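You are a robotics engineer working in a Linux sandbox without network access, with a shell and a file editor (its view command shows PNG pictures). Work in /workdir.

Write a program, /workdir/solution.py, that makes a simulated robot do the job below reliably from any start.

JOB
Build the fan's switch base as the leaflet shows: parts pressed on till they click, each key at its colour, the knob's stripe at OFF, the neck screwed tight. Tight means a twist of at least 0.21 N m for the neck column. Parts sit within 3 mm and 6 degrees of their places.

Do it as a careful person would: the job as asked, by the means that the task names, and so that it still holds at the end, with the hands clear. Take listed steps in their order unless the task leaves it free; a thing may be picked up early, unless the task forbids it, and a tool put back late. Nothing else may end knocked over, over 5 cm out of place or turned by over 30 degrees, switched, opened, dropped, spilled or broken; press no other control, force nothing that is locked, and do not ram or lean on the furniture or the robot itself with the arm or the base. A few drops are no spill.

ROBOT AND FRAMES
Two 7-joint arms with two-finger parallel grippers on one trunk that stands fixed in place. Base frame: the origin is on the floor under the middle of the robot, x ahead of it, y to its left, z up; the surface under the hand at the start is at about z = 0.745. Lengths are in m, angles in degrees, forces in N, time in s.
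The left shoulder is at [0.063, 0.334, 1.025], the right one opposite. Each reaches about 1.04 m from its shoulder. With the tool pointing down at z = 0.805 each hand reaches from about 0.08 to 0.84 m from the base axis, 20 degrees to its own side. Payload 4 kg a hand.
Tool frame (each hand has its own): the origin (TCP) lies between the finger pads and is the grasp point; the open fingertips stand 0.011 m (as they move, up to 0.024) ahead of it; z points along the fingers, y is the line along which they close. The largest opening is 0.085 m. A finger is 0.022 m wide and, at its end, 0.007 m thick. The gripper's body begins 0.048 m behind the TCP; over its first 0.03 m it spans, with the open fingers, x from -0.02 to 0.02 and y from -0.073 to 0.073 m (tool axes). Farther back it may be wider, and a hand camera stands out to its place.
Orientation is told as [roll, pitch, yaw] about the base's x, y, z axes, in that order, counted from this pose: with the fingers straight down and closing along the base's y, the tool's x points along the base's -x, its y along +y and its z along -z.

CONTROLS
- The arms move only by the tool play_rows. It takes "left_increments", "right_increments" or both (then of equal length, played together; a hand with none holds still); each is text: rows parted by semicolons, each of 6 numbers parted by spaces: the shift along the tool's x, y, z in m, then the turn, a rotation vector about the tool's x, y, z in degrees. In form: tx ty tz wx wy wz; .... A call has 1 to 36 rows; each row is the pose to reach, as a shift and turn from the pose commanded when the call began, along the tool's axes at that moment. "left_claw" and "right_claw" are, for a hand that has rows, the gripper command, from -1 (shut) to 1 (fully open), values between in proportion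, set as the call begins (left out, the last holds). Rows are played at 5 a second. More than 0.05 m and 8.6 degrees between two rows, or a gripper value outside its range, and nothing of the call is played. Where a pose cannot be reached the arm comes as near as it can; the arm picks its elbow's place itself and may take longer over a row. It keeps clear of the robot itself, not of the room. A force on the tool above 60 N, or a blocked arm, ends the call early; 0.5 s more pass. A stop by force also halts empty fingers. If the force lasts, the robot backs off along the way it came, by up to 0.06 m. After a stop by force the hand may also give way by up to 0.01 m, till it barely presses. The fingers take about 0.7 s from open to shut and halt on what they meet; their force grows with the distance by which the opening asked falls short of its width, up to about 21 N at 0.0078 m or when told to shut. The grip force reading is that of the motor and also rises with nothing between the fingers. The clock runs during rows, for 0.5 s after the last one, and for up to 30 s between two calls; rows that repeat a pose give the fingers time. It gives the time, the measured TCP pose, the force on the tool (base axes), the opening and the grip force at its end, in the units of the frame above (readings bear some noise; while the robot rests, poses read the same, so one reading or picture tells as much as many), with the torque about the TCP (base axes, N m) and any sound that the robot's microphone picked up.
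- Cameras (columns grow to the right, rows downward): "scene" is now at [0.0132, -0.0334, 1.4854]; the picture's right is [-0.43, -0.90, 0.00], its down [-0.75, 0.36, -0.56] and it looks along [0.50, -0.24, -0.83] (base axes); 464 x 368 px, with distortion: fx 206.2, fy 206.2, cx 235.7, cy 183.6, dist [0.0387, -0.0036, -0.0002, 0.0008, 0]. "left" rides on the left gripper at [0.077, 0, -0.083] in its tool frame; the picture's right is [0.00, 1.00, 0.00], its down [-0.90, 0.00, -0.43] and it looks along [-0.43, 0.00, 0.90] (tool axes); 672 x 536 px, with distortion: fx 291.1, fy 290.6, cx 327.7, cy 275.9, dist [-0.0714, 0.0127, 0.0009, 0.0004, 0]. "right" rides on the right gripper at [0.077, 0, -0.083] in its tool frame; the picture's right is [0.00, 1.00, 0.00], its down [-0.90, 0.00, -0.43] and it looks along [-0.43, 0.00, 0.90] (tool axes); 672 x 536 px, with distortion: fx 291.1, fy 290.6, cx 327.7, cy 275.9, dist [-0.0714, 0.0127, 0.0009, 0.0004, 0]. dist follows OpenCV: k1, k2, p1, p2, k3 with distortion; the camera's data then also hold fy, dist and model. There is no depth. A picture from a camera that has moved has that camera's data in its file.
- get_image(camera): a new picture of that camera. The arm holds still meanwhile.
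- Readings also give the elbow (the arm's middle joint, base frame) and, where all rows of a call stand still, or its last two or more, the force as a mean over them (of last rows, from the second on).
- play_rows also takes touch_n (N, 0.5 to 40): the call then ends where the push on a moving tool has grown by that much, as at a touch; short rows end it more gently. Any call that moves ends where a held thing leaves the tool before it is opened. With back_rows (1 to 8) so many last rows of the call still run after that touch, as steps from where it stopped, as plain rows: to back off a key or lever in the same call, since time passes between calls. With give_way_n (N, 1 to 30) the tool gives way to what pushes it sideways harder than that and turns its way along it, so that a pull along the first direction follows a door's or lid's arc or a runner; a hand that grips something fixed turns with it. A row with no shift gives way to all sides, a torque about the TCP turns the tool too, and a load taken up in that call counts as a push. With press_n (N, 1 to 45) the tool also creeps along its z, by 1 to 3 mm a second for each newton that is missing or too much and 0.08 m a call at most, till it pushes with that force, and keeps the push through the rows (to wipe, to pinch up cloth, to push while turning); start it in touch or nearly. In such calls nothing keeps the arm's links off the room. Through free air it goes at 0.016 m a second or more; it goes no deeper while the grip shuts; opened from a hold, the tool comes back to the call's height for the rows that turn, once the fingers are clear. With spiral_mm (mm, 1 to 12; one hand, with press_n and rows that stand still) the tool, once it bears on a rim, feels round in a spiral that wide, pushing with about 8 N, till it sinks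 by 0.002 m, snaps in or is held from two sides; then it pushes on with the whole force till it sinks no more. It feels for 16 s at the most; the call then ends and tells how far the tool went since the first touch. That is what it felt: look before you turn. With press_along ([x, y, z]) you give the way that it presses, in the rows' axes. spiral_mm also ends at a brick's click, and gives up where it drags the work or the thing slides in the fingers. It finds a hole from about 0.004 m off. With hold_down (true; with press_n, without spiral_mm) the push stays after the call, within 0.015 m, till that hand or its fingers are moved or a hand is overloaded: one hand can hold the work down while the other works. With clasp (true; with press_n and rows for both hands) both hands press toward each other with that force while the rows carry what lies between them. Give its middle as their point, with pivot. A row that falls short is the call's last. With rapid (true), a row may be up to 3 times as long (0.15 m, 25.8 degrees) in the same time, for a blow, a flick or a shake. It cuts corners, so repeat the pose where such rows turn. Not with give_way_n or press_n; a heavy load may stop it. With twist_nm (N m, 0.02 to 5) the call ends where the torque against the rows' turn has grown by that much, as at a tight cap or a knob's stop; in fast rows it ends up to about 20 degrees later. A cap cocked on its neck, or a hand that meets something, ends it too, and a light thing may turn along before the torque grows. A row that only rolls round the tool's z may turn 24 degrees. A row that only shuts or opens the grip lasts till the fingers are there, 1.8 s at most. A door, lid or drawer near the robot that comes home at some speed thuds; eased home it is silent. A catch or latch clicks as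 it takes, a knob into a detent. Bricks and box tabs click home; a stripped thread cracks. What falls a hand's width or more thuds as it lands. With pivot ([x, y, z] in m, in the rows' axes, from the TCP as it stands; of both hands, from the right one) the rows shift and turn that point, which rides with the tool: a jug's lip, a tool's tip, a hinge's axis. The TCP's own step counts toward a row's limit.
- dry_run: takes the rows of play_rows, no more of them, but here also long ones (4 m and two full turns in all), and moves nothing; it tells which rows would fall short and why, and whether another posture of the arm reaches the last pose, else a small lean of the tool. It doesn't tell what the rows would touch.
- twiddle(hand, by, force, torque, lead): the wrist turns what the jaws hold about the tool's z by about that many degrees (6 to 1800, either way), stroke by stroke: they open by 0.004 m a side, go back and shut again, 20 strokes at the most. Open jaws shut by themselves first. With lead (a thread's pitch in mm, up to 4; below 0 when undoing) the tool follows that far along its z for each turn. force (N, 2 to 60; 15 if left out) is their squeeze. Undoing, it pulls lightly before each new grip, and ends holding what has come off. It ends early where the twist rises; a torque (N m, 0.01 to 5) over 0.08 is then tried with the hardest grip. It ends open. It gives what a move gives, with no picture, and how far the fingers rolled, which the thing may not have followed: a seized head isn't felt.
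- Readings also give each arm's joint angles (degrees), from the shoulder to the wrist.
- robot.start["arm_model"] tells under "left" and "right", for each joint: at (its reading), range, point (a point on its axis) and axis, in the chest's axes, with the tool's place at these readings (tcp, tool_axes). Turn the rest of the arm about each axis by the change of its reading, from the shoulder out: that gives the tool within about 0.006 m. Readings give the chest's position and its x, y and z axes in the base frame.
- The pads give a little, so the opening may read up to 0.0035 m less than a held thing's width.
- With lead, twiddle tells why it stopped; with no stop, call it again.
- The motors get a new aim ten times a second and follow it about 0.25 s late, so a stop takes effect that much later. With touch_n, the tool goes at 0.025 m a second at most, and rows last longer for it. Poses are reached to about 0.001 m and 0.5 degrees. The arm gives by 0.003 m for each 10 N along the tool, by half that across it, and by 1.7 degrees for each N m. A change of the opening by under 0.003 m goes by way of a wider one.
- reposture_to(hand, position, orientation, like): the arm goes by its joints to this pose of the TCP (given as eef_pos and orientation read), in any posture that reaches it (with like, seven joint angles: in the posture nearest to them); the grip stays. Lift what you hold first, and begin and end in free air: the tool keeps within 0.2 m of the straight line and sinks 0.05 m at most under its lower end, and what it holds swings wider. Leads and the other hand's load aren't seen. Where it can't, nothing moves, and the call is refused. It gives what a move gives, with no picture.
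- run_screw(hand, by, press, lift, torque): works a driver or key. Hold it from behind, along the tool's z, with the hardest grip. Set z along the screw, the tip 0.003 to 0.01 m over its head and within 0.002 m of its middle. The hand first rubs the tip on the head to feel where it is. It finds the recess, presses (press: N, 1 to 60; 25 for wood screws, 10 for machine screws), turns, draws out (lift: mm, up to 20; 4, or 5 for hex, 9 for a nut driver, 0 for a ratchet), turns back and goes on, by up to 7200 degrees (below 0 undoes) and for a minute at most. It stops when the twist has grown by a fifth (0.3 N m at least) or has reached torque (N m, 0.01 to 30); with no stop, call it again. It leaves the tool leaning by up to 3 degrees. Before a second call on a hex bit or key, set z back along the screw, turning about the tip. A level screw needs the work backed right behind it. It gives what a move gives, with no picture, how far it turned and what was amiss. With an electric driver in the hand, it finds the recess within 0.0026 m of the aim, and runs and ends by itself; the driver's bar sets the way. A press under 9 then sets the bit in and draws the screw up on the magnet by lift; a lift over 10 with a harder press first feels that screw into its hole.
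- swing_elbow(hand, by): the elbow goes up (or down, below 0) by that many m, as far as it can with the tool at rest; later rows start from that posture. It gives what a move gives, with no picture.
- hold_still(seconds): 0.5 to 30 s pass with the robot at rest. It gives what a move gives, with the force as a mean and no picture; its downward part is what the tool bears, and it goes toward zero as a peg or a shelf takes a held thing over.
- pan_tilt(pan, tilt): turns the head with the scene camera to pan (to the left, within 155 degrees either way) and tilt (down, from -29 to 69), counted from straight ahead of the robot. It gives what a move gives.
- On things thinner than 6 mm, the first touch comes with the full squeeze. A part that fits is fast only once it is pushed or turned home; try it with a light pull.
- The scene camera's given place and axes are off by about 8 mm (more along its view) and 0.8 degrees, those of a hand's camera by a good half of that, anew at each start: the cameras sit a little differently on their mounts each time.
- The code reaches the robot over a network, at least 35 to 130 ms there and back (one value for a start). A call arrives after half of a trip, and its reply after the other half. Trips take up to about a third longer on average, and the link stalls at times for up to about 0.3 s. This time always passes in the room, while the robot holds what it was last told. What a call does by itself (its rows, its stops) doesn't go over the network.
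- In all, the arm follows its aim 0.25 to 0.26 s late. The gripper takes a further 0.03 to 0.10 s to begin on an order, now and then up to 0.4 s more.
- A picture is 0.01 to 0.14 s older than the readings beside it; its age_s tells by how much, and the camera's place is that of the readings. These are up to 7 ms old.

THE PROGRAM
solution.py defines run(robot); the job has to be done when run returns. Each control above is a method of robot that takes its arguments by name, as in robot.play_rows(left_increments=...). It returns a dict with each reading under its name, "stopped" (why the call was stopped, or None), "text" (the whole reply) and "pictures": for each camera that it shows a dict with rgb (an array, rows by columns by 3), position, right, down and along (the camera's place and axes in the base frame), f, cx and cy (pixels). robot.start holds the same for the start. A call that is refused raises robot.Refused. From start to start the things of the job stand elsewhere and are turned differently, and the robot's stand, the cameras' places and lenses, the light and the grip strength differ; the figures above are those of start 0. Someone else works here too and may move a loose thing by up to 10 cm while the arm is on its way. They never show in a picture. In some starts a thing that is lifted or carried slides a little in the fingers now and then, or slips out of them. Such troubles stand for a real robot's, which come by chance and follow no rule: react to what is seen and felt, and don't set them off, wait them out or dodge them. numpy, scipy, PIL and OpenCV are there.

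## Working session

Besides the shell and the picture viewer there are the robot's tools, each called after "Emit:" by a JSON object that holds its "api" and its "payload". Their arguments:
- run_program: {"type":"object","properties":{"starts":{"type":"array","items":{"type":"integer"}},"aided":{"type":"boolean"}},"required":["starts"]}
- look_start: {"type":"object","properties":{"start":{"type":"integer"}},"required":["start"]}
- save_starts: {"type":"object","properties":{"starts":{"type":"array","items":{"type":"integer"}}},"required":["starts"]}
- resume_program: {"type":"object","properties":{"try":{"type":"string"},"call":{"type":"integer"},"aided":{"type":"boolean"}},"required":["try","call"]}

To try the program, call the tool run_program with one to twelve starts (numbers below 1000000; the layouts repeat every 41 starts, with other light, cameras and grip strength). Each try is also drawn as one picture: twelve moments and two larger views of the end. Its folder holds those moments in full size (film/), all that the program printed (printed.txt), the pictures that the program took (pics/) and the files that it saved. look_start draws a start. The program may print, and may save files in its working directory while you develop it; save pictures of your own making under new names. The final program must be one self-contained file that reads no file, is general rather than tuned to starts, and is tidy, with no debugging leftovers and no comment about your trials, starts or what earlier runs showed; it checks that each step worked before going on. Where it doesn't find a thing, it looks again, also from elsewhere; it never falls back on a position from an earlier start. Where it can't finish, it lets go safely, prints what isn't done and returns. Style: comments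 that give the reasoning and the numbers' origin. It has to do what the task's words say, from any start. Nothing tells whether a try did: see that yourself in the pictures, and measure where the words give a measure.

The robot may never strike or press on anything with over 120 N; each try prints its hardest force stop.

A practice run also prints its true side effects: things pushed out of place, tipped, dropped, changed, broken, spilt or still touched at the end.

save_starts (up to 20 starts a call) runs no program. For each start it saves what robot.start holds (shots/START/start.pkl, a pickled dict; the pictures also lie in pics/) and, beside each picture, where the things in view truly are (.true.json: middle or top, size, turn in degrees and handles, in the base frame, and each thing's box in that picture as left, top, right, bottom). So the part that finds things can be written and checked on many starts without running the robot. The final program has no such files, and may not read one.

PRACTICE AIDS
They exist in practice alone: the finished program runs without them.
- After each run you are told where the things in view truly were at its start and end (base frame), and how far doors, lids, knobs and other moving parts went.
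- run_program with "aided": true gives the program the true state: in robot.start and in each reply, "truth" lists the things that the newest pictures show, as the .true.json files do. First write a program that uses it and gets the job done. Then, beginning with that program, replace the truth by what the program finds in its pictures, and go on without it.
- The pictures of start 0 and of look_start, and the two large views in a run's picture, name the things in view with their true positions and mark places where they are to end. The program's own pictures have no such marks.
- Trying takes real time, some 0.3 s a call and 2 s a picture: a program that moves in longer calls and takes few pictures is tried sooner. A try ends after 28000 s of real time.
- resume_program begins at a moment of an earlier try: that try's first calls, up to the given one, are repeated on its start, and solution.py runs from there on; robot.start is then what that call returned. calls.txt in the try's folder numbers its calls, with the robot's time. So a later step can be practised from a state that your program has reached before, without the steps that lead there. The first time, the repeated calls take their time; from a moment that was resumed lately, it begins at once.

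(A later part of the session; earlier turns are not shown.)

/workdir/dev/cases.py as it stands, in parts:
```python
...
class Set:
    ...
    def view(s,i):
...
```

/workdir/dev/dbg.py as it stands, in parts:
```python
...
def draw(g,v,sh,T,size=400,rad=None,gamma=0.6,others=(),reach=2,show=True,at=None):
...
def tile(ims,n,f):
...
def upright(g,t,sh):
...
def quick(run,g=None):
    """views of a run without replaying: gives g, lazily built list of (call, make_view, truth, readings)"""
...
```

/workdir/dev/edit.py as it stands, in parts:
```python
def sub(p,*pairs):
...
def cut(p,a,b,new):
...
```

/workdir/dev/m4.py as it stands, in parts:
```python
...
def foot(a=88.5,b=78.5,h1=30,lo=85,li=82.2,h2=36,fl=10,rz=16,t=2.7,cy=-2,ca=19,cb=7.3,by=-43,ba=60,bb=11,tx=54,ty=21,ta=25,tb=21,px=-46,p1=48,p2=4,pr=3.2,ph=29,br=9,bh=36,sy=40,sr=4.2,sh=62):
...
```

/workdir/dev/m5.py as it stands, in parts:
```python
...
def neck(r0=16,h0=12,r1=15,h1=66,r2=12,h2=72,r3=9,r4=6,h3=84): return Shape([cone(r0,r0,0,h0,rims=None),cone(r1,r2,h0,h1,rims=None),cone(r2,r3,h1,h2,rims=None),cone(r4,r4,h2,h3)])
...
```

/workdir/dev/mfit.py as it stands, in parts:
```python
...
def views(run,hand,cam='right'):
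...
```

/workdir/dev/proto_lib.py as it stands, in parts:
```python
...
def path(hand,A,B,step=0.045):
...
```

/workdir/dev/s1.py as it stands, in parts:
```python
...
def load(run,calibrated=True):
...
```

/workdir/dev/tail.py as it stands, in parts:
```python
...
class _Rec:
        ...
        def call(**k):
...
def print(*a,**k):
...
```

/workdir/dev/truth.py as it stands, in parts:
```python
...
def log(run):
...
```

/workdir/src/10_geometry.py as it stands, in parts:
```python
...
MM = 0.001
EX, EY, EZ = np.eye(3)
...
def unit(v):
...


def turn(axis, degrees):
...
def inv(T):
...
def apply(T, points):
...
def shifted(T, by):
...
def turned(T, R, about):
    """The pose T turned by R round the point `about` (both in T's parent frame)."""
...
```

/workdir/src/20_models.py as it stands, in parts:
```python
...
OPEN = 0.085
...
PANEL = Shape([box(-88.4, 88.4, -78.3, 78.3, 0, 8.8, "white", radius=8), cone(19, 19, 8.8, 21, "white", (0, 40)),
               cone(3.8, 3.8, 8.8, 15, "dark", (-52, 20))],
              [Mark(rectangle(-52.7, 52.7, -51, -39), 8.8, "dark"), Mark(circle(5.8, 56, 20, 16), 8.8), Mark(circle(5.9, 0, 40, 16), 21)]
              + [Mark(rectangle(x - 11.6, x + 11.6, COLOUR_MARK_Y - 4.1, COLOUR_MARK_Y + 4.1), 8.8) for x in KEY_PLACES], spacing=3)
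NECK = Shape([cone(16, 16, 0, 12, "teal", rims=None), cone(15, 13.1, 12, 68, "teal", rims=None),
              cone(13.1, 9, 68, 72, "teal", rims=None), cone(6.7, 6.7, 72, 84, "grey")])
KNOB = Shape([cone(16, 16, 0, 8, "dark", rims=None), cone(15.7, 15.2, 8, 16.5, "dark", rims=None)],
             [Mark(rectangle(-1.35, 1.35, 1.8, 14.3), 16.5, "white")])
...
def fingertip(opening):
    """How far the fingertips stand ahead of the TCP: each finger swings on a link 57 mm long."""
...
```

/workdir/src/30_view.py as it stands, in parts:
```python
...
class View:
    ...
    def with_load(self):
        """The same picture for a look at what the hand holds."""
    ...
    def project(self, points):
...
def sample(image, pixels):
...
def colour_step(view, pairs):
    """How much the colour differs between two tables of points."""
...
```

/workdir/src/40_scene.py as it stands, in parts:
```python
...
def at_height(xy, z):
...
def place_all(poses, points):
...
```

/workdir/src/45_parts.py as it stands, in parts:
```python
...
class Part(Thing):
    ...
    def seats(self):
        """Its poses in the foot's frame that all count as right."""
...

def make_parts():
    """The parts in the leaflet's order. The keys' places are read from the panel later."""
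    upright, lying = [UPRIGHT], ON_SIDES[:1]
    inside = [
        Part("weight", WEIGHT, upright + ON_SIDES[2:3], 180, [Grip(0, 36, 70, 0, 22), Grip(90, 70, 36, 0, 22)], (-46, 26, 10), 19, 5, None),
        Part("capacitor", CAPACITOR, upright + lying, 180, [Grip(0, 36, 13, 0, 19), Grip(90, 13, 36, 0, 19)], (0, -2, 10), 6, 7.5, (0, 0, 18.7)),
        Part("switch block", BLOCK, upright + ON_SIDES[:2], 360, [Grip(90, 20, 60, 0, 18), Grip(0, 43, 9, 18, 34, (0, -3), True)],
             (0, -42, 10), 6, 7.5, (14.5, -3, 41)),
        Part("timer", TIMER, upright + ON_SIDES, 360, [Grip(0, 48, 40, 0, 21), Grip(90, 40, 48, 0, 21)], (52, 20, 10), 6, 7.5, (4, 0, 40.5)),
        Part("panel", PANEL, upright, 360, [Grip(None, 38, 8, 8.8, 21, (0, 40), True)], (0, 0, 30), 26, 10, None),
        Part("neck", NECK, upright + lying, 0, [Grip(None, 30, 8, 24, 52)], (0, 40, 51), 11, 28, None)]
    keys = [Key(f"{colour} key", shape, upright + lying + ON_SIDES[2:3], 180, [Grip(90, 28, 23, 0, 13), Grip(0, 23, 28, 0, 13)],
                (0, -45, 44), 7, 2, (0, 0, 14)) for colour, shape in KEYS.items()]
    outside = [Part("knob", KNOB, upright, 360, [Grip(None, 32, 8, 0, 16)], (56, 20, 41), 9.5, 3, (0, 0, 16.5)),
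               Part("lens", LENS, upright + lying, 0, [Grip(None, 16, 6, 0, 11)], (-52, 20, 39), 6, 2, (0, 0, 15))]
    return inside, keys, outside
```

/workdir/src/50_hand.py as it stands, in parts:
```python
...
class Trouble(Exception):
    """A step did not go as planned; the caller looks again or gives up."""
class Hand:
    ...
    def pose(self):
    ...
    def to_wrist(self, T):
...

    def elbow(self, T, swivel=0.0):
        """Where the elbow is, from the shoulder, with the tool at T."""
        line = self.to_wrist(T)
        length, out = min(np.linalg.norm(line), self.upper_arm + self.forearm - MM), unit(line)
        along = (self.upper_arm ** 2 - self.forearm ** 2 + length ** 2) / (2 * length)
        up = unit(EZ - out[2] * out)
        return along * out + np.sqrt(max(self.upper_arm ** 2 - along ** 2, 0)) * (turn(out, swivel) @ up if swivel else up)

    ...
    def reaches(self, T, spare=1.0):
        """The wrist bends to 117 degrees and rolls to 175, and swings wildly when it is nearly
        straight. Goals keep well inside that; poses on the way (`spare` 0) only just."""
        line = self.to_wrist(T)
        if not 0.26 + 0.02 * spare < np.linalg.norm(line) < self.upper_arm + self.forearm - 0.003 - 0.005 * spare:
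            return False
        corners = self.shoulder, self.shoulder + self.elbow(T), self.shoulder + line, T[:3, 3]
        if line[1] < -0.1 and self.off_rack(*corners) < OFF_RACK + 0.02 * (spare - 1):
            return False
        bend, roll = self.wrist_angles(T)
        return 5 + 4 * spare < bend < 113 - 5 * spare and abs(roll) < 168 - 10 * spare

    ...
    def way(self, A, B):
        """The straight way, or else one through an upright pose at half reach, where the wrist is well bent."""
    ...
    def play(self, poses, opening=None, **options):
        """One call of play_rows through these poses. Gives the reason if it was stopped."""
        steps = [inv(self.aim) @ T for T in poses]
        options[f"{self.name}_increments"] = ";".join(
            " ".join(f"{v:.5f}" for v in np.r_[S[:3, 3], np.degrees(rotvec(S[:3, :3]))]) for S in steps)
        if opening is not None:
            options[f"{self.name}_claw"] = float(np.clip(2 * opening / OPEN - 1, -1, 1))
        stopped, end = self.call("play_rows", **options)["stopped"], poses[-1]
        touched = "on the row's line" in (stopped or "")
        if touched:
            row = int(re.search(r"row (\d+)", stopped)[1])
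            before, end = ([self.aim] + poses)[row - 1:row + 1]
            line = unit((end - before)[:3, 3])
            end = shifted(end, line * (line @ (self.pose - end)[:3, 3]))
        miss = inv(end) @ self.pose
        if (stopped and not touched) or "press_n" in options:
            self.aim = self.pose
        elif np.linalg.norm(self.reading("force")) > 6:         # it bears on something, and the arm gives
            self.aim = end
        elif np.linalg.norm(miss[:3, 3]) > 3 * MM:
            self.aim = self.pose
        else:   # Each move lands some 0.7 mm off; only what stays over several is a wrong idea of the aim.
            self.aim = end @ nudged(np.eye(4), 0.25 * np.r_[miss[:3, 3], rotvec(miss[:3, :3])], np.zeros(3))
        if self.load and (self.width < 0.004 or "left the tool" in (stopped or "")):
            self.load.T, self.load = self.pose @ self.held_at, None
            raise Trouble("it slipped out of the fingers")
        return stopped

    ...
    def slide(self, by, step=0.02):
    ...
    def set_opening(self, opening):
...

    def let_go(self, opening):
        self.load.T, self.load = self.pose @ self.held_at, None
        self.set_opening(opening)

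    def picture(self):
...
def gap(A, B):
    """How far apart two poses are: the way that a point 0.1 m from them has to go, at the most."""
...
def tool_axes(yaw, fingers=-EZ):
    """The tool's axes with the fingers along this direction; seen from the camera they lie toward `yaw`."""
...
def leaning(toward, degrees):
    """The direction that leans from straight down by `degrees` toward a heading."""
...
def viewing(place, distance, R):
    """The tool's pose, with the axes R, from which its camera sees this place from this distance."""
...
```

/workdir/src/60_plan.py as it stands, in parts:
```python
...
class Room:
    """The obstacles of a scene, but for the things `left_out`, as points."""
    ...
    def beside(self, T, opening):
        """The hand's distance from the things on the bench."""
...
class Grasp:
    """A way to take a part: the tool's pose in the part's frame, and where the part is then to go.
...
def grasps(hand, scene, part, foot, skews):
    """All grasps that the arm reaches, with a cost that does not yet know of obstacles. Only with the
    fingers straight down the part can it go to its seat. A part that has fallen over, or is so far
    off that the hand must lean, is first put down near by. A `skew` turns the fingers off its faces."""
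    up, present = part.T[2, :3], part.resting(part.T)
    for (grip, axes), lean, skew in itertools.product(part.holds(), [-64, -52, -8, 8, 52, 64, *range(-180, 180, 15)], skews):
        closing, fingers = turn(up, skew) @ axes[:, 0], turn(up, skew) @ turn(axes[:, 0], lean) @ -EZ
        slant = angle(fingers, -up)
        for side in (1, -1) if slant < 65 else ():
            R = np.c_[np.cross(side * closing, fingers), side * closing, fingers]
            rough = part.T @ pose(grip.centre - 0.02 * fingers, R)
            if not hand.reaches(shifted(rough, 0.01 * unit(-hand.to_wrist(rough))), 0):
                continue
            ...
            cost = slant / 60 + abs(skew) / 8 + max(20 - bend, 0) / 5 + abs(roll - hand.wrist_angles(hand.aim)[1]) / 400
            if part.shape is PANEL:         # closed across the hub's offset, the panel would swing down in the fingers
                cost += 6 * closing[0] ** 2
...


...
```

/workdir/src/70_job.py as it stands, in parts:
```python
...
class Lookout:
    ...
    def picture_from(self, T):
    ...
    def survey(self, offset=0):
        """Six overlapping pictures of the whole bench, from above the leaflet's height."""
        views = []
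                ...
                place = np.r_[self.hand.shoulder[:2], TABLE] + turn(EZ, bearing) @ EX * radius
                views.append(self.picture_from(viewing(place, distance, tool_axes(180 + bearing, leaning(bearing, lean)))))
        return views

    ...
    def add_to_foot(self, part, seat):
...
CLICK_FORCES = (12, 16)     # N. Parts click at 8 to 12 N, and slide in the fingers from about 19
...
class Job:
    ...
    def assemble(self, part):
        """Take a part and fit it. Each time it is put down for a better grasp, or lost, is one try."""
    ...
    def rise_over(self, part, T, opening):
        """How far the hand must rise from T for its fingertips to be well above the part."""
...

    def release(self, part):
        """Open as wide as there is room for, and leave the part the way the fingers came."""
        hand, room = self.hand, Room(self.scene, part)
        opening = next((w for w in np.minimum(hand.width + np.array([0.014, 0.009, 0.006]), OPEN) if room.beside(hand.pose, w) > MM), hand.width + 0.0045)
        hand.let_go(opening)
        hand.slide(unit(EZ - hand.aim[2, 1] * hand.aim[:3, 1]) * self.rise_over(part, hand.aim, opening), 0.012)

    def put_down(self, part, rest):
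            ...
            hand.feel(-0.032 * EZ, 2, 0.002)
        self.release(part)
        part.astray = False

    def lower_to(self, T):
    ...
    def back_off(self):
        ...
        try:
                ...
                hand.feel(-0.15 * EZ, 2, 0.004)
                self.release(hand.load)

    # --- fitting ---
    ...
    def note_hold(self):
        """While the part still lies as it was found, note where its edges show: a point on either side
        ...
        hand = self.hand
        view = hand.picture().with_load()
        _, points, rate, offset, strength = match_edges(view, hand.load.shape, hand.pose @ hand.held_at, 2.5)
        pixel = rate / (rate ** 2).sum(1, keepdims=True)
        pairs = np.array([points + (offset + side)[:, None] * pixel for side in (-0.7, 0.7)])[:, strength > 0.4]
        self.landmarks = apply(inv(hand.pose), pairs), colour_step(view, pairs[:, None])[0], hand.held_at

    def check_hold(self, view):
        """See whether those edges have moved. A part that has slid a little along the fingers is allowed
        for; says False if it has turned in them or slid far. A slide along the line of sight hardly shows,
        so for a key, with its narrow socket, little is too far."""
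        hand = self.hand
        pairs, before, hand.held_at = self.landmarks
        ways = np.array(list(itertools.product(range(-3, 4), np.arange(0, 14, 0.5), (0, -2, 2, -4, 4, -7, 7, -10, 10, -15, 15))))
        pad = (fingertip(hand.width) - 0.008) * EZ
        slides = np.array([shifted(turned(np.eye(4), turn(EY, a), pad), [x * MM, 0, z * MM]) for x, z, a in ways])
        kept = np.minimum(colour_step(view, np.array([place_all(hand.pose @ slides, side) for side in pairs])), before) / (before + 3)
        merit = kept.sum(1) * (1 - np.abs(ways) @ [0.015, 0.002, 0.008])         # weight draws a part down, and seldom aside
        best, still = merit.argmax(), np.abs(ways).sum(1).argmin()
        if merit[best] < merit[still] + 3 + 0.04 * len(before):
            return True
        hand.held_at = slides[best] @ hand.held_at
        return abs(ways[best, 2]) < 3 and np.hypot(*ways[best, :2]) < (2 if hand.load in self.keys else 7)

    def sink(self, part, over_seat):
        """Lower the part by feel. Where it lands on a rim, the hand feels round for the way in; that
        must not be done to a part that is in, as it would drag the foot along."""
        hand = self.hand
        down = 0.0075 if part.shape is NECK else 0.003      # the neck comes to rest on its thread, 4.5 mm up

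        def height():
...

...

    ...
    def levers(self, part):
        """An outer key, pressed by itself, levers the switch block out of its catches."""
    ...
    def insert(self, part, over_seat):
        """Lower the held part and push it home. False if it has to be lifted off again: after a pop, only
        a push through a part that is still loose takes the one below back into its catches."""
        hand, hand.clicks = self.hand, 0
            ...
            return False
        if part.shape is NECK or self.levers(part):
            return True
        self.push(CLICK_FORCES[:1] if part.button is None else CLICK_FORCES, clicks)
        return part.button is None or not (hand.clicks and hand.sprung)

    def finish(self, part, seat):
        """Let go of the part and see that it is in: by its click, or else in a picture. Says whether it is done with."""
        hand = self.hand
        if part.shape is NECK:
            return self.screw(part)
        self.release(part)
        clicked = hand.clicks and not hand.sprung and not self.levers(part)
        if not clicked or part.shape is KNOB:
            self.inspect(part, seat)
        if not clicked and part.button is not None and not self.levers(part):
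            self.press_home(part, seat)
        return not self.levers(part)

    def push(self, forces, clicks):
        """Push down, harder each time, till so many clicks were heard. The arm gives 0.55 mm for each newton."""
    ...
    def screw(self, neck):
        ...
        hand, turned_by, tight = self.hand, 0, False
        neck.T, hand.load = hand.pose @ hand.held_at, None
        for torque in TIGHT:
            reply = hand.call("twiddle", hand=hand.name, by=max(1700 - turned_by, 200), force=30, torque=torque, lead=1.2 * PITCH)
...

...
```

```bash
cd /workdir/dev; cat > k6.py <<'E'
from dbg import *
import glob
np.set_printoptions(precision=1,suppress=True,linewidth=200)
g=load();pose=g['pose']
def P(R): return pose(R['right_eef_pos'],Rotation.from_euler('xyz',R['right_orientation'],degrees=True).as_matrix()@g['TOOL_DOWN'])
M=[]
for run in sorted(os.path.basename(p) for p in glob.glob('/workdir/runs/0[23]*')+glob.glob('/workdir/runs/01[789]*')):
    try: L=log(run)
    except Exception: continue
    if 'right_eef_pos' not in L[0][2]: continue
    prev=P(L[0][2])
    for i,(n,k,r,t) in enumerate(L[1:],1):
        if 'right_eef_pos' not in r: continue
        now=P(r)
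        if n=='play_rows' and 'right_increments' in k and not r['stopped'] and 'press_n' not in k:
            s=np.array(k['right_increments'].split(';')[-1].split(),float);S=pose(s[:3],Rotation.from_rotvec(s[3:],degrees=True).as_matrix())
            if r['right_joint angles'][3]<27: M.append((r['right_joint angles'][3],run,i,(now-prev@S)[:3,3]*1000,round(np.linalg.norm(s[:3])*1000),r['right_force'],r['right_width']))
        prev=now
for m in sorted(M,key=lambda m:m[0])[:45]: print(*m)
E
python k6.py
```

```text
1.6 019_start37 117 [-11.1  -5.8  11.9] 31 [0.1, -0.4, -0.1] 0.0526
10.8 021_start72 108 [ 0.5 -2.5  1.9] 136 [0.8, -0.3, 0.9] 0.0542
12.0 030_start50 29 [ 1.2 -0.2 -1.4] 25 [-0.4, 0.3, -3.1] 0.0362
12.1 032_start57 30 [ 3.4  3.2 24.5] 40 [-1.8, 0.4, 3.3] 0.036
13.1 030_start50 24 [-0.5  0.5 -0.3] 79 [-0.7, -0.5, -0.2] 0.0522
13.4 032_start61 216 [-0.  -0.8  0.6] 66 [-0.2, -0.2, 0.2] 0.0445
14.1 021_start72 113 [ 2.2  0.2 -0.9] 25 [0.0, -0.1, -1.6] 0.038
14.9 030_start50 40 [-0.1 -0.4  1. ] 70 [0.6, -0.4, -0.2] 0.0522
15.6 031_start54 100 [ 0.2 -0.1 -1.2] 79 [0.2, -0.5, -0.3] 0.0232
15.8 032_start69 156 [-2.6  1.   0.5] 144 [-0.4, -0.1, 0.8] 0.054
16.3 030_start50 26 [0.4 0.1 1.2] 30 [-0.1, 1.2, -0.5] 0.0525
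16.3 031_start54 105 [-0.8  0.6 -0.9] 25 [0.7, -0.5, 0.1] 0.0132
16.6 030_start50 27 [-0.2  0.1  0. ] 0 [-2.4, -1.0, 0.9] 0.0362
16.8 032_start57 24 [ 0.5 -1.8  1. ] 89 [0.6, -0.3, 0.2] 0.0523
16.9 032_start57 29 [-2.3 -1.7 -9.7] 25 [-1.5, -0.1, -3.0] 0.0361
17.1 031_start54 31 [ 0.6 -2.5  1.5] 25 [-1.1, 0.1, -3.5] 0.036
17.4 032_start51 153 [-0.2 -0.5 -0.8] 66 [-1.2, -0.8, -0.4] 0.0448
18.0 032_start57 27 [-0.4  1.   0.5] 0 [-0.9, 0.7, -0.2] 0.0361
18.0 032_start69 161 [-0.2 -1.   2.1] 25 [0.2, 0.5, -0.9] 0.0376
18.1 031_start44 110 [-0.6  1.7  1.2] 72 [-0.3, -1.0, 0.3] 0.0292
18.1 032_start57 26 [ 0.3  0.4 -2.4] 30 [0.1, -0.7, 0.2] 0.0523
18.3 031_start54 102 [ 0.3 -0.5  0.2] 30 [-0.1, 0.2, -0.7] 0.0232
18.3 031_start54 103 [-0.1 -0.1 -0.1] 0 [-0.4, 0.5, 0.0] 0.0132
18.7 030_start50 42 [0.1 1.2 0.2] 35 [-1.4, 0.4, -0.1] 0.0522
18.7 031_start44 27 [-0.4  0.7 -0.3] 85 [-0.1, 0.7, -0.1] 0.0849
19.0 019_start37 91 [1.1 0.6 0.3] 92 [0.3, -0.7, 0.1] 0.0523
19.0 021_start72 111 [-0.7  0.6  0.7] 0 [-0.4, 0.5, -1.3] 0.038
19.0 032_start62 151 [ 0.6 -0.7 -0.1] 65 [0.5, 0.0, 0.2] 0.0444
19.1 019_start37 93 [-1.3 -0.6 -0.2] 40 [-0.6, -0.4, -0.2] 0.0523
19.2 019_start37 118 [-0.5  0.5 -0.2] 43 [0.5, 0.5, -0.8] 0.0526
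19.5 030_start46 153 [-0.2 -0.3  0.3] 66 [0.5, -0.3, 0.5] 0.0445
19.6 021_start72 110 [-2.4  0.8 -1.2] 32 [0.0, 0.3, -0.9] 0.0542
19.6 032_start69 219 [-0.1 -1.5 -1.4] 65 [-0.1, 0.3, -0.5] 0.0445
20.0 030_start50 45 [-0.3 -0.9 -0.5] 25 [0.0, 0.2, 1.2] 0.036
20.0 031_start44 32 [ 0.1  0.  -0.1] 25 [0.4, 0.2, -3.7] 0.0702
20.0 031_start54 26 [-1.6  0.9  2.6] 76 [0.2, 0.3, -1.8] 0.0521
20.1 031_start54 28 [ 0.1 -0.3 -1.2] 33 [0.0, -0.2, 0.4] 0.0521
20.2 030_start71 176 [-0.1  0.6 -1. ] 66 [0.9, -0.5, -0.9] 0.0449
20.2 031_start44 115 [-0.2 -0.5  1.6] 25 [-0.8, 1.6, 1.3] 0.0128
20.2 031_start54 29 [-0.5  0.6  0.6] 0 [0.2, 1.2, 0.4] 0.036
20.5 031_start44 112 [ 0.1 -1.  -1.5] 34 [0.8, -0.2, 0.2] 0.0292
20.5 032_start61 19 [-1.1 -0.6 -0. ] 105 [-0.4, -0.1, 0.9] 0.0852
20.6 032_start62 18 [ 0.1 -1.1  1.7] 105 [-0.2, -0.4, 0.2] 0.0854
20.8 030_start50 43 [-0.3  0.  -0.5] 0 [-0.9, 0.2, -0.4] 0.036
20.8 032_start69 158 [ 0.1  1.1 -0.6] 30 [-0.4, -0.2, 0.5] 0.054
```

```bash
cd /workdir/runs; ls 019_start37; sed -n 117,119p 019_start37/calls.txt | cut -c1-400; python - <<'E'
import sys;sys.path.insert(0,'/workdir/dev')
from truth import log
import glob,os,collections
L=log('019_start37');print({k:v for k,v in L[117][2].items() if not k.startswith('left') and k not in('truth','pictures')})
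C=collections.Counter()
for p in glob.glob('/workdir/runs/0[123]*'):
    try:
        for n,k,r,t in log(os.path.basename(p))[1:]:
            C.update(a for a in r if not a.startswith(('left','right')))
            import re
            if r.get('stopped'): C['S:'+re.sub(r'[-\d.]+','#',r['stopped'])[:170]]+=1
    except Exception as e: pass
for k,v in C.most_common(): print(v,k)
E
```

```text
calls.txt
film
film.png
log.pkl
pics
printed.txt
solution.py
steps.txt
117 218.8 s play_rows
118 220.6 s play_rows
119 223.5 s play_rows
{'stopped': None, 'clock': 218.8, 'right_eef_pos': [0.7397, 0.0412, 0.7937], 'right_orientation': [0.3, 8.2, -138.6], 'right_force': [0.1, -0.4, -0.1], 'right_ft_torque': [-0.01, -0.02, -0.02], 'right_width': 0.0526, 'right_grasp_force': 0.1, 'right_joint angles': [27.9, 83.4, 1.2, 1.6, -2.9, 87.0, 13.5], 'right_elbow': [0.4337, -0.1369, 1.0719], 'right hand out of reach, approached as far as the arm can': 'row 13 (row 13: joint 4 at its end (1 is at the shoulder); short by 0.005 m and 0.0 degrees)', "right joints allow a turn about the tool's z of": [190.0, -160.0], 'chest position': [0.0, -0.0001, 1.0247], 'chest axes': [[1.0, 0.0, 0.0], [0.0, 1.0, 0.0], [0.0, 0.0, 1.0]], 'head pan, tilt': [-25.4, 52.6]}
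7237 stopped
7237 pictures
7220 truth
5032 clock
5032 chest position
5032 chest axes
5032 head pan, tilt
2205 taken
622 S:stopped in row # (right hand): the force on the tool changed by as much as was asked; the commanded pose now lies on the row's line, as far along as the tool got
575 text
132 heard
126 stopped in row 7 (right hand)
106 stops so far
104 stopped in row 8 (right hand)
104 hardest press of base, trunk or arm so far
80 stopped in row 9 (right hand)
75 the right tool went since the first touch
68 stopped in row 4 (right hand)
67 stopped in row 6 (right hand)
57 S:stopped in row # (right hand): it sank and bears again, or is held from two sides; the commanded pose is now the measured one
45 stopped in row 5 (right hand)
39 stopped in row 10 (right hand)
29 fingers rolled
29 strokes
25 stopped in row 13 (right hand)
23 stopped in row 14 (right hand)
22 stopped in row 12 (right hand)
21 stopped in row 11 (right hand)
17 stopped in row 18 (right hand)
15 stopped in row 17 (right hand)
14 S:the twist at the wrist rose to the torque asked for
12 S:stopped in row # (right hand): the held thing left the tool; the commanded pose is now the measured one
11 stopped in row 3 (right hand)
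9 stopped in row 15 (right hand)
8 stopped in row 16 (right hand)
4 stopped in row 2 (right hand)
4 stopped in row 19 (right hand)
3 stopped in row 21 (right hand)
2 stopped in row 20 (right hand)
2 S:stopped in row # (right hand): the arm was blocked (upper arm on something outside); the commanded pose is now the measured one
1 the right upper arm leant on something, up to 31 N
1 the right upper arm leant on something, up to 17 N
1 the right upper arm leant on something, up to 89 N
1 S:stopped in row # (right hand): the force on the tool passed its limit at # N (the readings are from after the stop); the commanded pose is now the measured one
1 stopped in row 22 (right hand)
```

```bash
cd /workdir/dev; cat state.py edit.py build.py; cat drops.py; cat s4.py | head -30
```

```text
# python state.py RUN CALL [extra tails]: builds solution.py that goes on from that call (must be where an assemble begins, or give a tail with its own _rest(job))
import sys,pickle,base64,zlib,subprocess
from replay import *
run,call=sys.argv[1],int(sys.argv[2]);F=[]
def hook(g):
    ad=g['Lookout'].add_to_foot
    def add(s,p,seat): F.append((p.name,seat));ad(s,p,seat)
    g['Lookout'].add_to_foot=add
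import os
cache=f'/tmp/state_{run}_{call}.pkl'
if not os.path.exists(cache):
    g,j,loc=replay(run,call,own=True,hook=hook);h=j.hand;S=j.scene
    st=dict(T={t.name:t.T for t in S.things},fitted=F,scene={k:getattr(S,k) for k in ('board','cloth','bench','beyond')},hand={k:getattr(h,k) for k in ('mount_error','wood','aim')},
        seats={k.name:k.seat for k in j.keys},readings={k:v for k,v in h.readings.items() if k not in('truth','pictures')},start={k:v for k,v in h.robot.start.items() if k not in ('truth','pictures')},call=call)
    pickle.dump(st,open(cache,'wb'))
st=pickle.load(open(cache,'rb'));print([f[0] for f in st['fitted']])
open('/tmp/resume_tail.py','w').write(f'''
import base64,zlib
_ST=_pk.loads(zlib.decompress(base64.b64decode({base64.b64encode(zlib.compress(pickle.dumps(st)))!r})))
_init=Job.__init__
def _restore(j,robot):
    robot.start=_ST['start'];_init(j,robot);j.hand.readings.update(_ST['readings']);P={{t.name:t for t in j.scene.things}};_S['n']=_ST['call']
    for k,v in _ST['scene'].items(): setattr(j.scene,k,v)
    for k,v in _ST['hand'].items(): setattr(j.hand,k,v)
    for k,v in _ST['T'].items(): P[k].T=v
    j.hand.rack=RACK+j.scene.board[:3,3]*[1,1,0]
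    for k,v in _ST['seats'].items(): P[k].seat=v
    for k,seat in _ST['fitted']: j.lookout.add_to_foot(P[k],seat);j.to_do.remove(P[k])
Job.__init__=_restore
Job.build=lambda j:_rest(j)
''')
subprocess.run(['python','/workdir/dev/build.py','/workdir/dev/tail.py','/tmp/resume_tail.py']+sys.argv[3:],cwd='/workdir')
def sub(p,*pairs):
    p='/workdir/'+p;s=open(p).read()
    for a,b in pairs:
        assert s.count(a)==1,(p,a,s.count(a));s=s.replace(a,b)
    open(p,'w').write(s)
def cut(p,a,b,new):
    p='/workdir/'+p;s=open(p).read();assert s.count(a)==1,(a,s.count(a));i=s.index(a);j=s.index(b,i+1)
    open(p,'w').write(s[:i]+new+s[j:])
# python dev/build.py [extra.py]  -> solution.py (src + optional practice-only tail)
import sys,glob
txt=''.join(open(f).read() for f in sorted(glob.glob('/workdir/src/*.py')))
import re
txt=re.sub(r'\n{4,}','\n\n\n',txt)
for e in sys.argv[1:]: txt+='\n\n'+open(e).read()
open('/workdir/solution.py','w').write(txt)
# practice only: the first time a part is carried to the foot, it is dropped somewhere over it
_SEED=7
_rng=np.random.default_rng(_SEED);_done=set();_seat=Job.seat
def _drop_seat(j,part,grasp):
    h=j.hand
    if part.name not in _done and part.name not in _SKIP:
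        _done.add(part.name);off=np.r_[_rng.normal(size=2)*_SIG,0];off[0]=-abs(off[0])
        T=shifted(j.foot.T@grasp.seat@inv(h.held_at),off+EZ*(part.catch+0.01));room=Room(j.scene,part)
        while room.free(T,h.width+0.012,part,h.held_at)<0.018: T=shifted(T,0.004*EZ)
        j.go(T);_say('DROP',part.name,off*1000);w=h.width
        h.play([h.aim]*3,min(w+0.012,OPEN));h.play([h.aim],0.0) if False else None
        h.load.T,h.load=h.pose@h.held_at,None
        raise Trouble('dropped on purpose')
    return _seat(j,part,grasp)
Job.seat=_drop_seat;_SKIP=();_SIG=0.022
from s2 import *
COL={'wood':(90,130,160),'white':(255,255,255),'dark':(0,0,0),'brown':(20,50,110),'teal':(150,150,0),'green':(0,140,0),'blue':(255,0,0),'red':(0,0,255),'orange':(0,140,255),'yellow':(0,230,230)}
def tintimg(v):
    A=np.stack([v.tint(k) for k in COL]);im=np.array(list(COL.values()),np.uint8)[A.argmax(0)];im[A.max(0)<110]=(255,0,255);return im
def crop(v,im,c,rad,size=240):
    u=v.project(c);z=apply(inv(v.pose),c)[2];r=rad*v.f/z;k=size/(2*r)
    return cv2.warpAffine(im,np.array([[-k,0,size/2+k*u[0]],[0,-k,size/2+k*u[1]]]),(size,size),flags=cv2.INTER_LINEAR)
if __name__=='__main__':
  rows=[]
  for run in ('017_start22','017_start30','017_start7','017_start16'):
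    h,V=load(run);h.mount_error=M[run][0];tr={t['name']:t for t in alltruth(run)};r=[]
    for nm in ('clockwork timer','key switch block'):
        sh=SH[nm];T=tpose(tr[nm],sh)
        for v in (best(V,sh,T,2)*2)[:2]:
            c=apply(T,sh.middle);r+=[crop(v,v.rgb[...,::-1].copy(),c,sh.radius*1.2),crop(v,tintimg(v),c,sh.radius*1.2)]
    rows.append(np.hstack(r))
  cv2.imwrite('v1.png',np.vstack(rows))
```

```bash
cd /workdir/dev; cat > k7.py <<'E'
from dbg import *
g=load();g,Q=quick('032_start62',g);ims=[]
for i,make,truth,R in Q:
    if i in (284,286,288,290,292,294):
        v=make();t=[t for t in truth if t['name']=='top panel'][0]
        ims.append(draw(g,v,g['PANEL'],upright(g,t,g['PANEL']),size=440,rad=0.115,show=False,gamma=1))
tile(ims,3,'v.png')
E
python k7.py
```

```text
(no output)
```

View /workdir/dev/v.png

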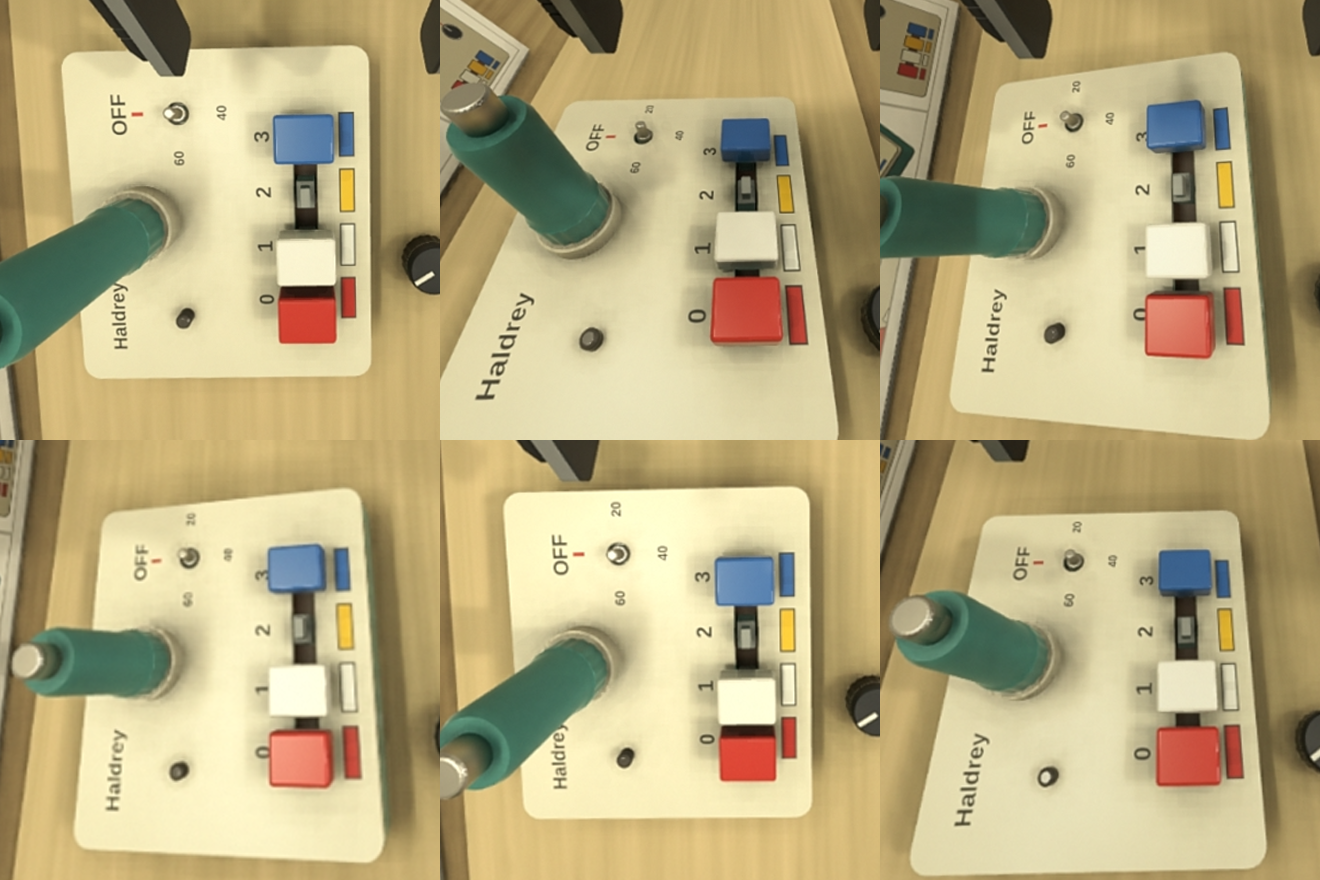

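```bash
cd /workdir/dev; cat > e1.py <<'E'
from edit import *
# aim rule
sub('src/50_hand.py',('''        stopped, end = self.call("play_rows", **options)["stopped"], poses[-1]
''','''        reply = self.call("play_rows", **options)
        stopped, end = reply["stopped"], poses[-1]
'''),('''        if (stopped and not touched) or "press_n" in options:
''','''        if (stopped and not touched) or "press_n" in options or any("out of reach" in key for key in reply):
'''),('''        elif np.linalg.norm(miss[:3, 3]) > 3 * MM:
            self.aim = self.pose
''',''),
('''    def let_go(self, opening):
        self.load.T, self.load = self.pose @ self.held_at, None
        self.set_opening(opening)
''','''    def unload(self):
        self.load.T, self.load = self.pose @ self.held_at, None
'''),
('''            self.load.T, self.load = self.pose @ self.held_at, None
            raise Trouble("it slipped''','''            self.unload()
            raise Trouble("it slipped'''),
('''    def elbow(self, T, swivel=0.0):''','''    def to_spare(self, T):
        """How much farther out the wrist could go from where it is with the tool at T."""
        return self.upper_arm + self.forearm - np.linalg.norm(self.to_wrist(T))

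    def elbow(self, T, swivel=0.0):'''),
('''        if not 0.26 + 0.02 * spare < np.linalg.norm(line) < self.upper_arm + self.forearm - 0.003 - 0.005 * spare:
''','''        if np.linalg.norm(line) < 0.26 + 0.02 * spare or self.to_spare(T) < 0.003 + 0.005 * spare:
'''))
sub('src/60_plan.py',('''            if part.shape is PANEL:         # closed''','''            cost += max(0.02 - hand.to_spare(rough), 0) / 0.006         # a straight arm is apt to shake
            if part.shape is PANEL:         # closed'''))
sub('src/45_parts.py',('''def make_parts():''','''def stripe_turn(view, T):
    """By how many degrees the knob's stripe is turned from where the pose T has it, or None if it does
    not show. It is the bright line, 2.7 mm wide, with the sharpest steps on both sides."""
    lines = np.array(list(itertools.product(np.arange(-6, 6, 0.15), np.arange(-25, 25.1, 0.5))))      # mm aside, degrees
    y = np.arange(0, 15, 0.5)
    xy = np.stack(np.broadcast_arrays(lines[:, :1] - np.tan(np.radians(lines[:, 1:])) * (y - 8), y), -1)
    a, b, c, d = (sample(view.tone, view.project(apply(T, at_height(xy + [dx, 0], 16.5) * MM))).sum(2)
                  for dx in (-1.85, -0.85, 0.85, 1.85))
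    steps = np.sort(np.sqrt(np.maximum(b - a, 0) * np.maximum(c - d, 0)), 1)[:, -20:-3].mean(1)
    return lines[steps.argmax(), 1] if steps.max() > 30 else None       # 90 to 180 on the stripe, under 10 off it


def make_parts():'''))
sub('src/70_job.py',
('''        """Six overlapping pictures of the whole bench, from above the leaflet's height."""''',
 '''        """Up to six overlapping pictures of the whole bench, from above the leaflet's height."""'''),
('''                views.append(self.picture_from(viewing(place, distance, tool_axes(180 + bearing, leaning(bearing, lean)))))
''','''                T = viewing(place, distance, tool_axes(180 + bearing, leaning(bearing, lean)))
                if self.hand.way(self.hand.aim, T):
                    views.append(self.picture_from(T))
'''),
('''    def release(self, part):
        """Open as wide as there is room for, and leave the part the way the fingers came."""
        hand, room = self.hand, Room(self.scene, part)
        opening = next((w for w in np.minimum(hand.width + np.array([0.014, 0.009, 0.006]), OPEN) if room.beside(hand.pose, w) > MM), hand.width + 0.0045)
        hand.let_go(opening)
        hand.slide(unit(EZ - hand.aim[2, 1] * hand.aim[:3, 1]) * self.rise_over(part, hand.aim, opening), 0.012)
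''','''    def open_round(self, part):
        """Open the fingers as wide as there is room for."""
        hand, room = self.hand, Room(self.scene, part)
        openings = np.minimum(hand.width + np.array([14, 9, 6, 4.5]) * MM, OPEN)
        hand.set_opening(next((w for w in openings if room.beside(hand.pose, w) > MM), openings[-1]))

    def leave(self, part):
        """Draw the open fingers off the part the way they came."""
        hand = self.hand
        hand.unload()
        hand.slide(unit(EZ - hand.aim[2, 1] * hand.aim[:3, 1]) * self.rise_over(part, hand.aim, hand.width), 0.012)
'''),
('''        self.release(part)
        part.astray = False
''','''        self.open_round(part)
        self.leave(part)
        part.astray = False
'''),
('''                self.release(hand.load)
''','''                self.open_round(hand.load)
                self.leave(hand.load)
'''),
('''        """Lower the held part and push it home. False if it has to be lifted off again: after a pop, only
        a push through a part that is still loose takes the one below back into its catches."""''',
'''        """Lower the held part, push it home and open the fingers. False, with the part still held, if it has to
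        be lifted off again: after a pop, only a push through a loose part takes the one below back into its catches."""'''),
('''        if part.shape is NECK or self.levers(part):
            return True
        self.push(CLICK_FORCES[:1] if part.button is None else CLICK_FORCES, clicks)
        return part.button is None or not (hand.clicks and hand.sprung)
''','''        if part.shape is NECK:
            return True
        if not self.levers(part):
            self.push(CLICK_FORCES[:1] if part.button is None else CLICK_FORCES, clicks)
        self.open_round(part)
        if part.button is not None and hand.clicks and hand.sprung and not self.levers(part):
            hand.set_opening(0)
            return False
        return True
'''),
('''        """Let go of the part and see that it is in''','''        """Leave the part and see that it is in'''),
('''        self.release(part)
        clicked =''','''        self.leave(part)
        clicked ='''),
('''        neck.T, hand.load = hand.pose @ hand.held_at, None
''','''        hand.unload()
'''),
('''        view = hand.picture().with_load()
        _, points''','''        view = hand.picture().with_load()
        if hand.load.shape is KNOB:
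            hand.held_at = hand.held_at @ pose(R=turn(EZ, stripe_turn(view, hand.pose @ hand.held_at) or 0))
        _, points'''))
cut('src/70_job.py','''    def check_hold(self, view):''','''    def sink(self''','''    def check_hold(self, view):
        """See whether those edges have moved. A part that has slid a little along the fingers, or a round one
        that has spun in them, is allowed for; says False if it has tipped or slid far. A slide along the
        line of sight hardly shows, so for a key, with its narrow socket, little is too far."""
        hand, part = self.hand, self.hand.load
        pairs, before, hand.held_at = self.landmarks
        spun = stripe_turn(view, hand.pose @ hand.held_at) if part.shape is KNOB else 0
        if spun is None:
            return False
        ways = list(itertools.product(range(-3, 4), np.arange(0, 14, 0.5), (0, -2, 2, -4, 4, -7, 7, -10, 10, -15, 15), [0]))
        if part.shape is PANEL:
            ways += itertools.product((-1, 0, 1), range(5), [0], np.arange(-10, 10, 0.25))
        ways, pad = np.array(ways), (fingertip(hand.width) - 0.008) * EZ        # mm along the tool's x and z, degrees about its y and z
        slides = np.array([shifted(turned(np.eye(4), turn(EY, tip) @ turn(EZ, spin - spun), pad), [x * MM, 0, z * MM])
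                           for x, z, tip, spin in ways])
        kept = np.minimum(colour_step(view, np.array([place_all(hand.pose @ slides, side) for side in pairs])), before) / (before + 3)
        merit = kept.sum(1) * (1 - np.abs(ways) @ [0.015, 0.002, 0.008, 0.008])         # weight draws a part down, and seldom aside
        best, still = merit.argmax(), np.abs(ways).sum(1).argmin()
        best = best if merit[best] > merit[still] + 3 + 0.04 * len(before) else still
        hand.held_at = slides[best] @ hand.held_at
        return abs(ways[best, 2]) < 3 and np.hypot(*ways[best, :2]) < (2 if part in self.keys else 7)

''')
E
python e1.py; grep -n "let_go\|release" ../src/*.py p1.py tail.py drops.py; sed -n 1,80p ../src/10_geometry.py
```

```text
# ----------------------------------------------------------------------------------------------
# Geometry. Poses are 4 x 4 matrices, lengths are metres unless a name or comment says mm.
# ----------------------------------------------------------------------------------------------
MM = 0.001
EX, EY, EZ = np.eye(3)
TOOL_DOWN = np.diag([-1.0, 1.0, -1.0])      # tool axes at the orientation [0, 0, 0]


def unit(v):
    return v / (np.linalg.norm(v, axis=-1, keepdims=True) + 1e-12)


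def turn(axis, degrees):
    return cv2.Rodrigues(unit(np.asarray(axis, float)) * np.radians(degrees))[0]


def rotvec(R):
    return Rotation.from_matrix(R).as_rotvec()


def angle(a, b):
    return np.degrees(np.arccos(np.clip(unit(a) @ unit(b), -1, 1)))


def pose(p=(0, 0, 0), R=None):
    T = np.eye(4)
    T[:3, 3] = p
    if R is not None:
        T[:3, :3] = R
    return T


def inv(T):
    return pose(-T[:3, :3].T @ T[:3, 3], T[:3, :3].T)


def apply(T, points):
    return np.asarray(points) @ T[:3, :3].T + T[:3, 3]


def shifted(T, by):
    return pose(T[:3, 3] + by, T[:3, :3])


def turned(T, R, about):
    """The pose T turned by R round the point `about` (both in T's parent frame)."""
    return pose(about + R @ (T[:3, 3] - about), R @ T[:3, :3])


def heading(v):
    return np.degrees(np.arctan2(v[1], v[0]))


def align(a, b):
    """The smallest turn that takes direction a to direction b."""
    axis = np.cross(a, b)
    if np.linalg.norm(axis) < 1e-9:
        axis = np.cross(a, EX if abs(unit(a)[0]) < 0.9 else EY)
    return turn(axis, angle(a, b))


class Solid:
    """A convex body between two level outlines (mm) with equally many corners."""

    def __init__(self, low, high, z0, z1, tint=None, rims="both"):
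        n = len(low)
        self.low = np.c_[low, np.full(n, z0)] * MM
        self.high = np.c_[high, np.full(n, z1)] * MM
        self.corners = np.vstack([self.low, self.high])
        self.sides = unit(np.cross(np.roll(self.low, -1, 0) - self.low, self.high - self.low))
        self.normals = np.vstack([self.sides, -EZ, EZ])
        self.offsets = np.r_[(self.sides * self.low).sum(1), -z0 * MM, z1 * MM]
        self.middle = self.corners.mean(0)
        self.radius = np.linalg.norm(self.corners - self.middle, axis=1).max()
        self.tint, self.rims = tint, rims

    def placed(self, T):
        """A copy, moved to an upright pose."""
        low, high = apply(T, self.low) / MM, apply(T, self.high) / MM
        return Solid(low[:, :2], high[:, :2], low[0, 2], high[0, 2], self.tint, self.rims)
```

```bash
cd /workdir/dev; cat > /tmp/r1.py <<'E'
def _rest(j):
    h=j.hand; key=[k for k in j.keys if 'white' in k.name][0]
    h.sprung=True; h.set_opening(0); h.load=key; h.held_at=inv(h.pose)@key.T; key.astray=True; j.held_width=h.width; j.note_hold()
    h.slide((key.catch+0.010)*EZ,0.003)
    seat=min(key.seats(),key=lambda s:gap(j.foot.T@s,key.T))
    if _seat(j,key,Grasp(None,None,0,seat=seat)): j.finish(key,seat);j.lookout.add_to_foot(key,seat)
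    for p in [k for k in j.keys if 'yellow' in k.name]+j.outside: j.assemble(p)
E
time python state.py 032_start62 255 dev/drops.py /tmp/r1.py
```

```text
stopped: End('end')
['weight', 'capacitor', 'switch block', 'timer', 'panel', 'neck', 'red key', 'blue key']
real	0m54.334s
user	1m13.193s
sys	0m0.988s
```

Emit:
{"api": "resume_program", "payload": {"try": "032_start62", "call": 255, "aided": true}}

```text
start 62: the program crashed; ended at 912 s after 168 calls; force stops 0; side effects: switch lens is still touched; picture: runs/033_start62/film.png
truly, at the start (base frame, m): iron ballast weight middle [0.722, -0.083, 0.765], turned 3.0 degrees; top panel middle [0.723, -0.54, 0.764], turned -12.0 degrees; key switch block middle [0.634, 0.056, 0.774], turned -125.0 degrees; clockwork timer middle [0.76, 0.027, 0.774], turned -168.0 degrees; neck column middle [0.519, -0.155, 0.787], turned 39.0 degrees; speed key middle [0.486, -0.474, 0.752], turned 14.0 degrees; speed key middle [0.58, -0.409, 0.761], turned 69.0 degrees; speed key middle [0.607, -0.672, 0.752], turned 133.0 degrees; speed key middle [0.555, -0.556, 0.752], turned 73.0 degrees; timer knob middle [0.59, -0.242, 0.762], turned -57.0 degrees; lamp lens middle [0.53, -0.269, 0.752], turned 72.0 degrees; yellow t-shirt middle [0.661, 0.258, 0.777], its own corners (two of the hem, then the upper outer ends) [[0.64, 0.315, 0.746], [0.687, 0.265, 0.746], [0.651, 0.152, 0.749], [0.625, 0.23, 0.746]], the middle of its top edge [0.628, 0.243, 0.804], 18% lying open; desk fan foot middle [0.713, -0.28, 0.785], turned -90.0 degrees; switch parts board middle [0.713, -0.28, 0.749], turned -90.0 degrees
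truly, at the end (base frame, m): iron ballast weight middle [0.737, -0.235, 0.775], turned -90.0 degrees; top panel middle [0.712, -0.281, 0.794], turned -89.0 degrees; key switch block middle [0.669, -0.282, 0.785], turned -89.0 degrees; clockwork timer middle [0.732, -0.333, 0.785], turned -89.0 degrees; neck column middle [0.751, -0.281, 0.847], turned 3.0 degrees; speed key middle [0.666, -0.238, 0.805], turned 91.0 degrees; speed key middle [0.666, -0.267, 0.805], turned 91.0 degrees; speed key middle [0.667, -0.296, 0.805], turned -89.0 degrees; speed key middle [0.667, -0.325, 0.805], turned 91.0 degrees; timer knob middle [0.732, -0.337, 0.804], turned -89.0 degrees; lamp lens middle [0.723, -0.25, 0.801], turned 72.0 degrees; desk fan foot middle [0.711, -0.281, 0.785], turned -89.0 degrees; switch parts board middle [0.713, -0.28, 0.749], turned -90.0 degrees; switch base leaflet middle [0.977, -0.267, 0.878], turned -88.0 degrees
yellow key: dropped on purpose
knob: dropped on purpose
lens: dropped on purpose
Traceback (most recent call last):
  File "solution.py", line 2089, in run
    try: _run(robot if hasattr(type(robot),'replay') else _Rec(robot))
         ~~~~^^^^^^^^^^^^^^^^^^^^^^^^^^^^^^^^^^^^^^^^^^^^^^^^^^^^^^^^^
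  File "solution.py", line 2007, in run
    step()
    ~~~~^^
  File "solution.py", line 2106, in <lambda>
    Job.build=lambda j:_rest(j)
                       ~~~~~^^^
  File "solution.py", line 2132, in _rest
    for p in [k for k in j.keys if 'yellow' in k.name]+j.outside: j.assemble(p)
                                                                  ~~~~~~~~~~^^^
  File "solution.py", line 2047, in w
    t=_time.process_time();r=f(*a,**k);t=_time.process_time()-t
                             ~^^^^^^^^
  File "solution.py", line 1674, in assemble
    grasp = self.take(part)
  File "solution.py", line 2047, in w
    t=_time.process_time();r=f(*a,**k);t=_time.process_time()-t
                             ~^^^^^^^^
  File "solution.py", line 1714, in take
    self.note_hold()
    ~~~~~~~~~~~~~~^^
  File "solution.py", line 1802, in note_hold
    self.landmarks = apply(inv(hand.pose), pairs), colour_step(view, pairs[:, None])[0], hand.held_at
                                                   ~~~~~~~~~~~^^^^^^^^^^^^^^^^^^^^^^
  File "solution.py", line 463, in colour_step
    one, other = (sample(view.tone, view.project(points)) for points in pairs)
    ^^^^^^^^^^
  File "solution.py", line 463, in <genexpr>
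    one, other = (sample(view.tone, view.project(points)) for points in pairs)
                  ~~~~~~^^^^^^^^^^^^^^^^^^^^^^^^^^^^^^^^^
  File "solution.py", line 458, in sample
    return cv2.remap(image, pixels[..., 0], pixels[..., 1], cv2.INTER_LINEAR, borderMode=cv2.BORDER_REPLICATE)
           ~~~~~~~~~^^^^^^^^^^^^^^^^^^^^^^^^^^^^^^^^^^^^^^^^^^^^^^^^^^^^^^^^^^^^^^^^^^^^^^^^^^^^^^^^^^^^^^^^^^
cv2.error: OpenCV(4.12.0) /io/opencv/modules/imgproc/src/imgwarp.cpp:1703: error: (-215:Assertion failed) !_map1.empty() in function 'remap'
```

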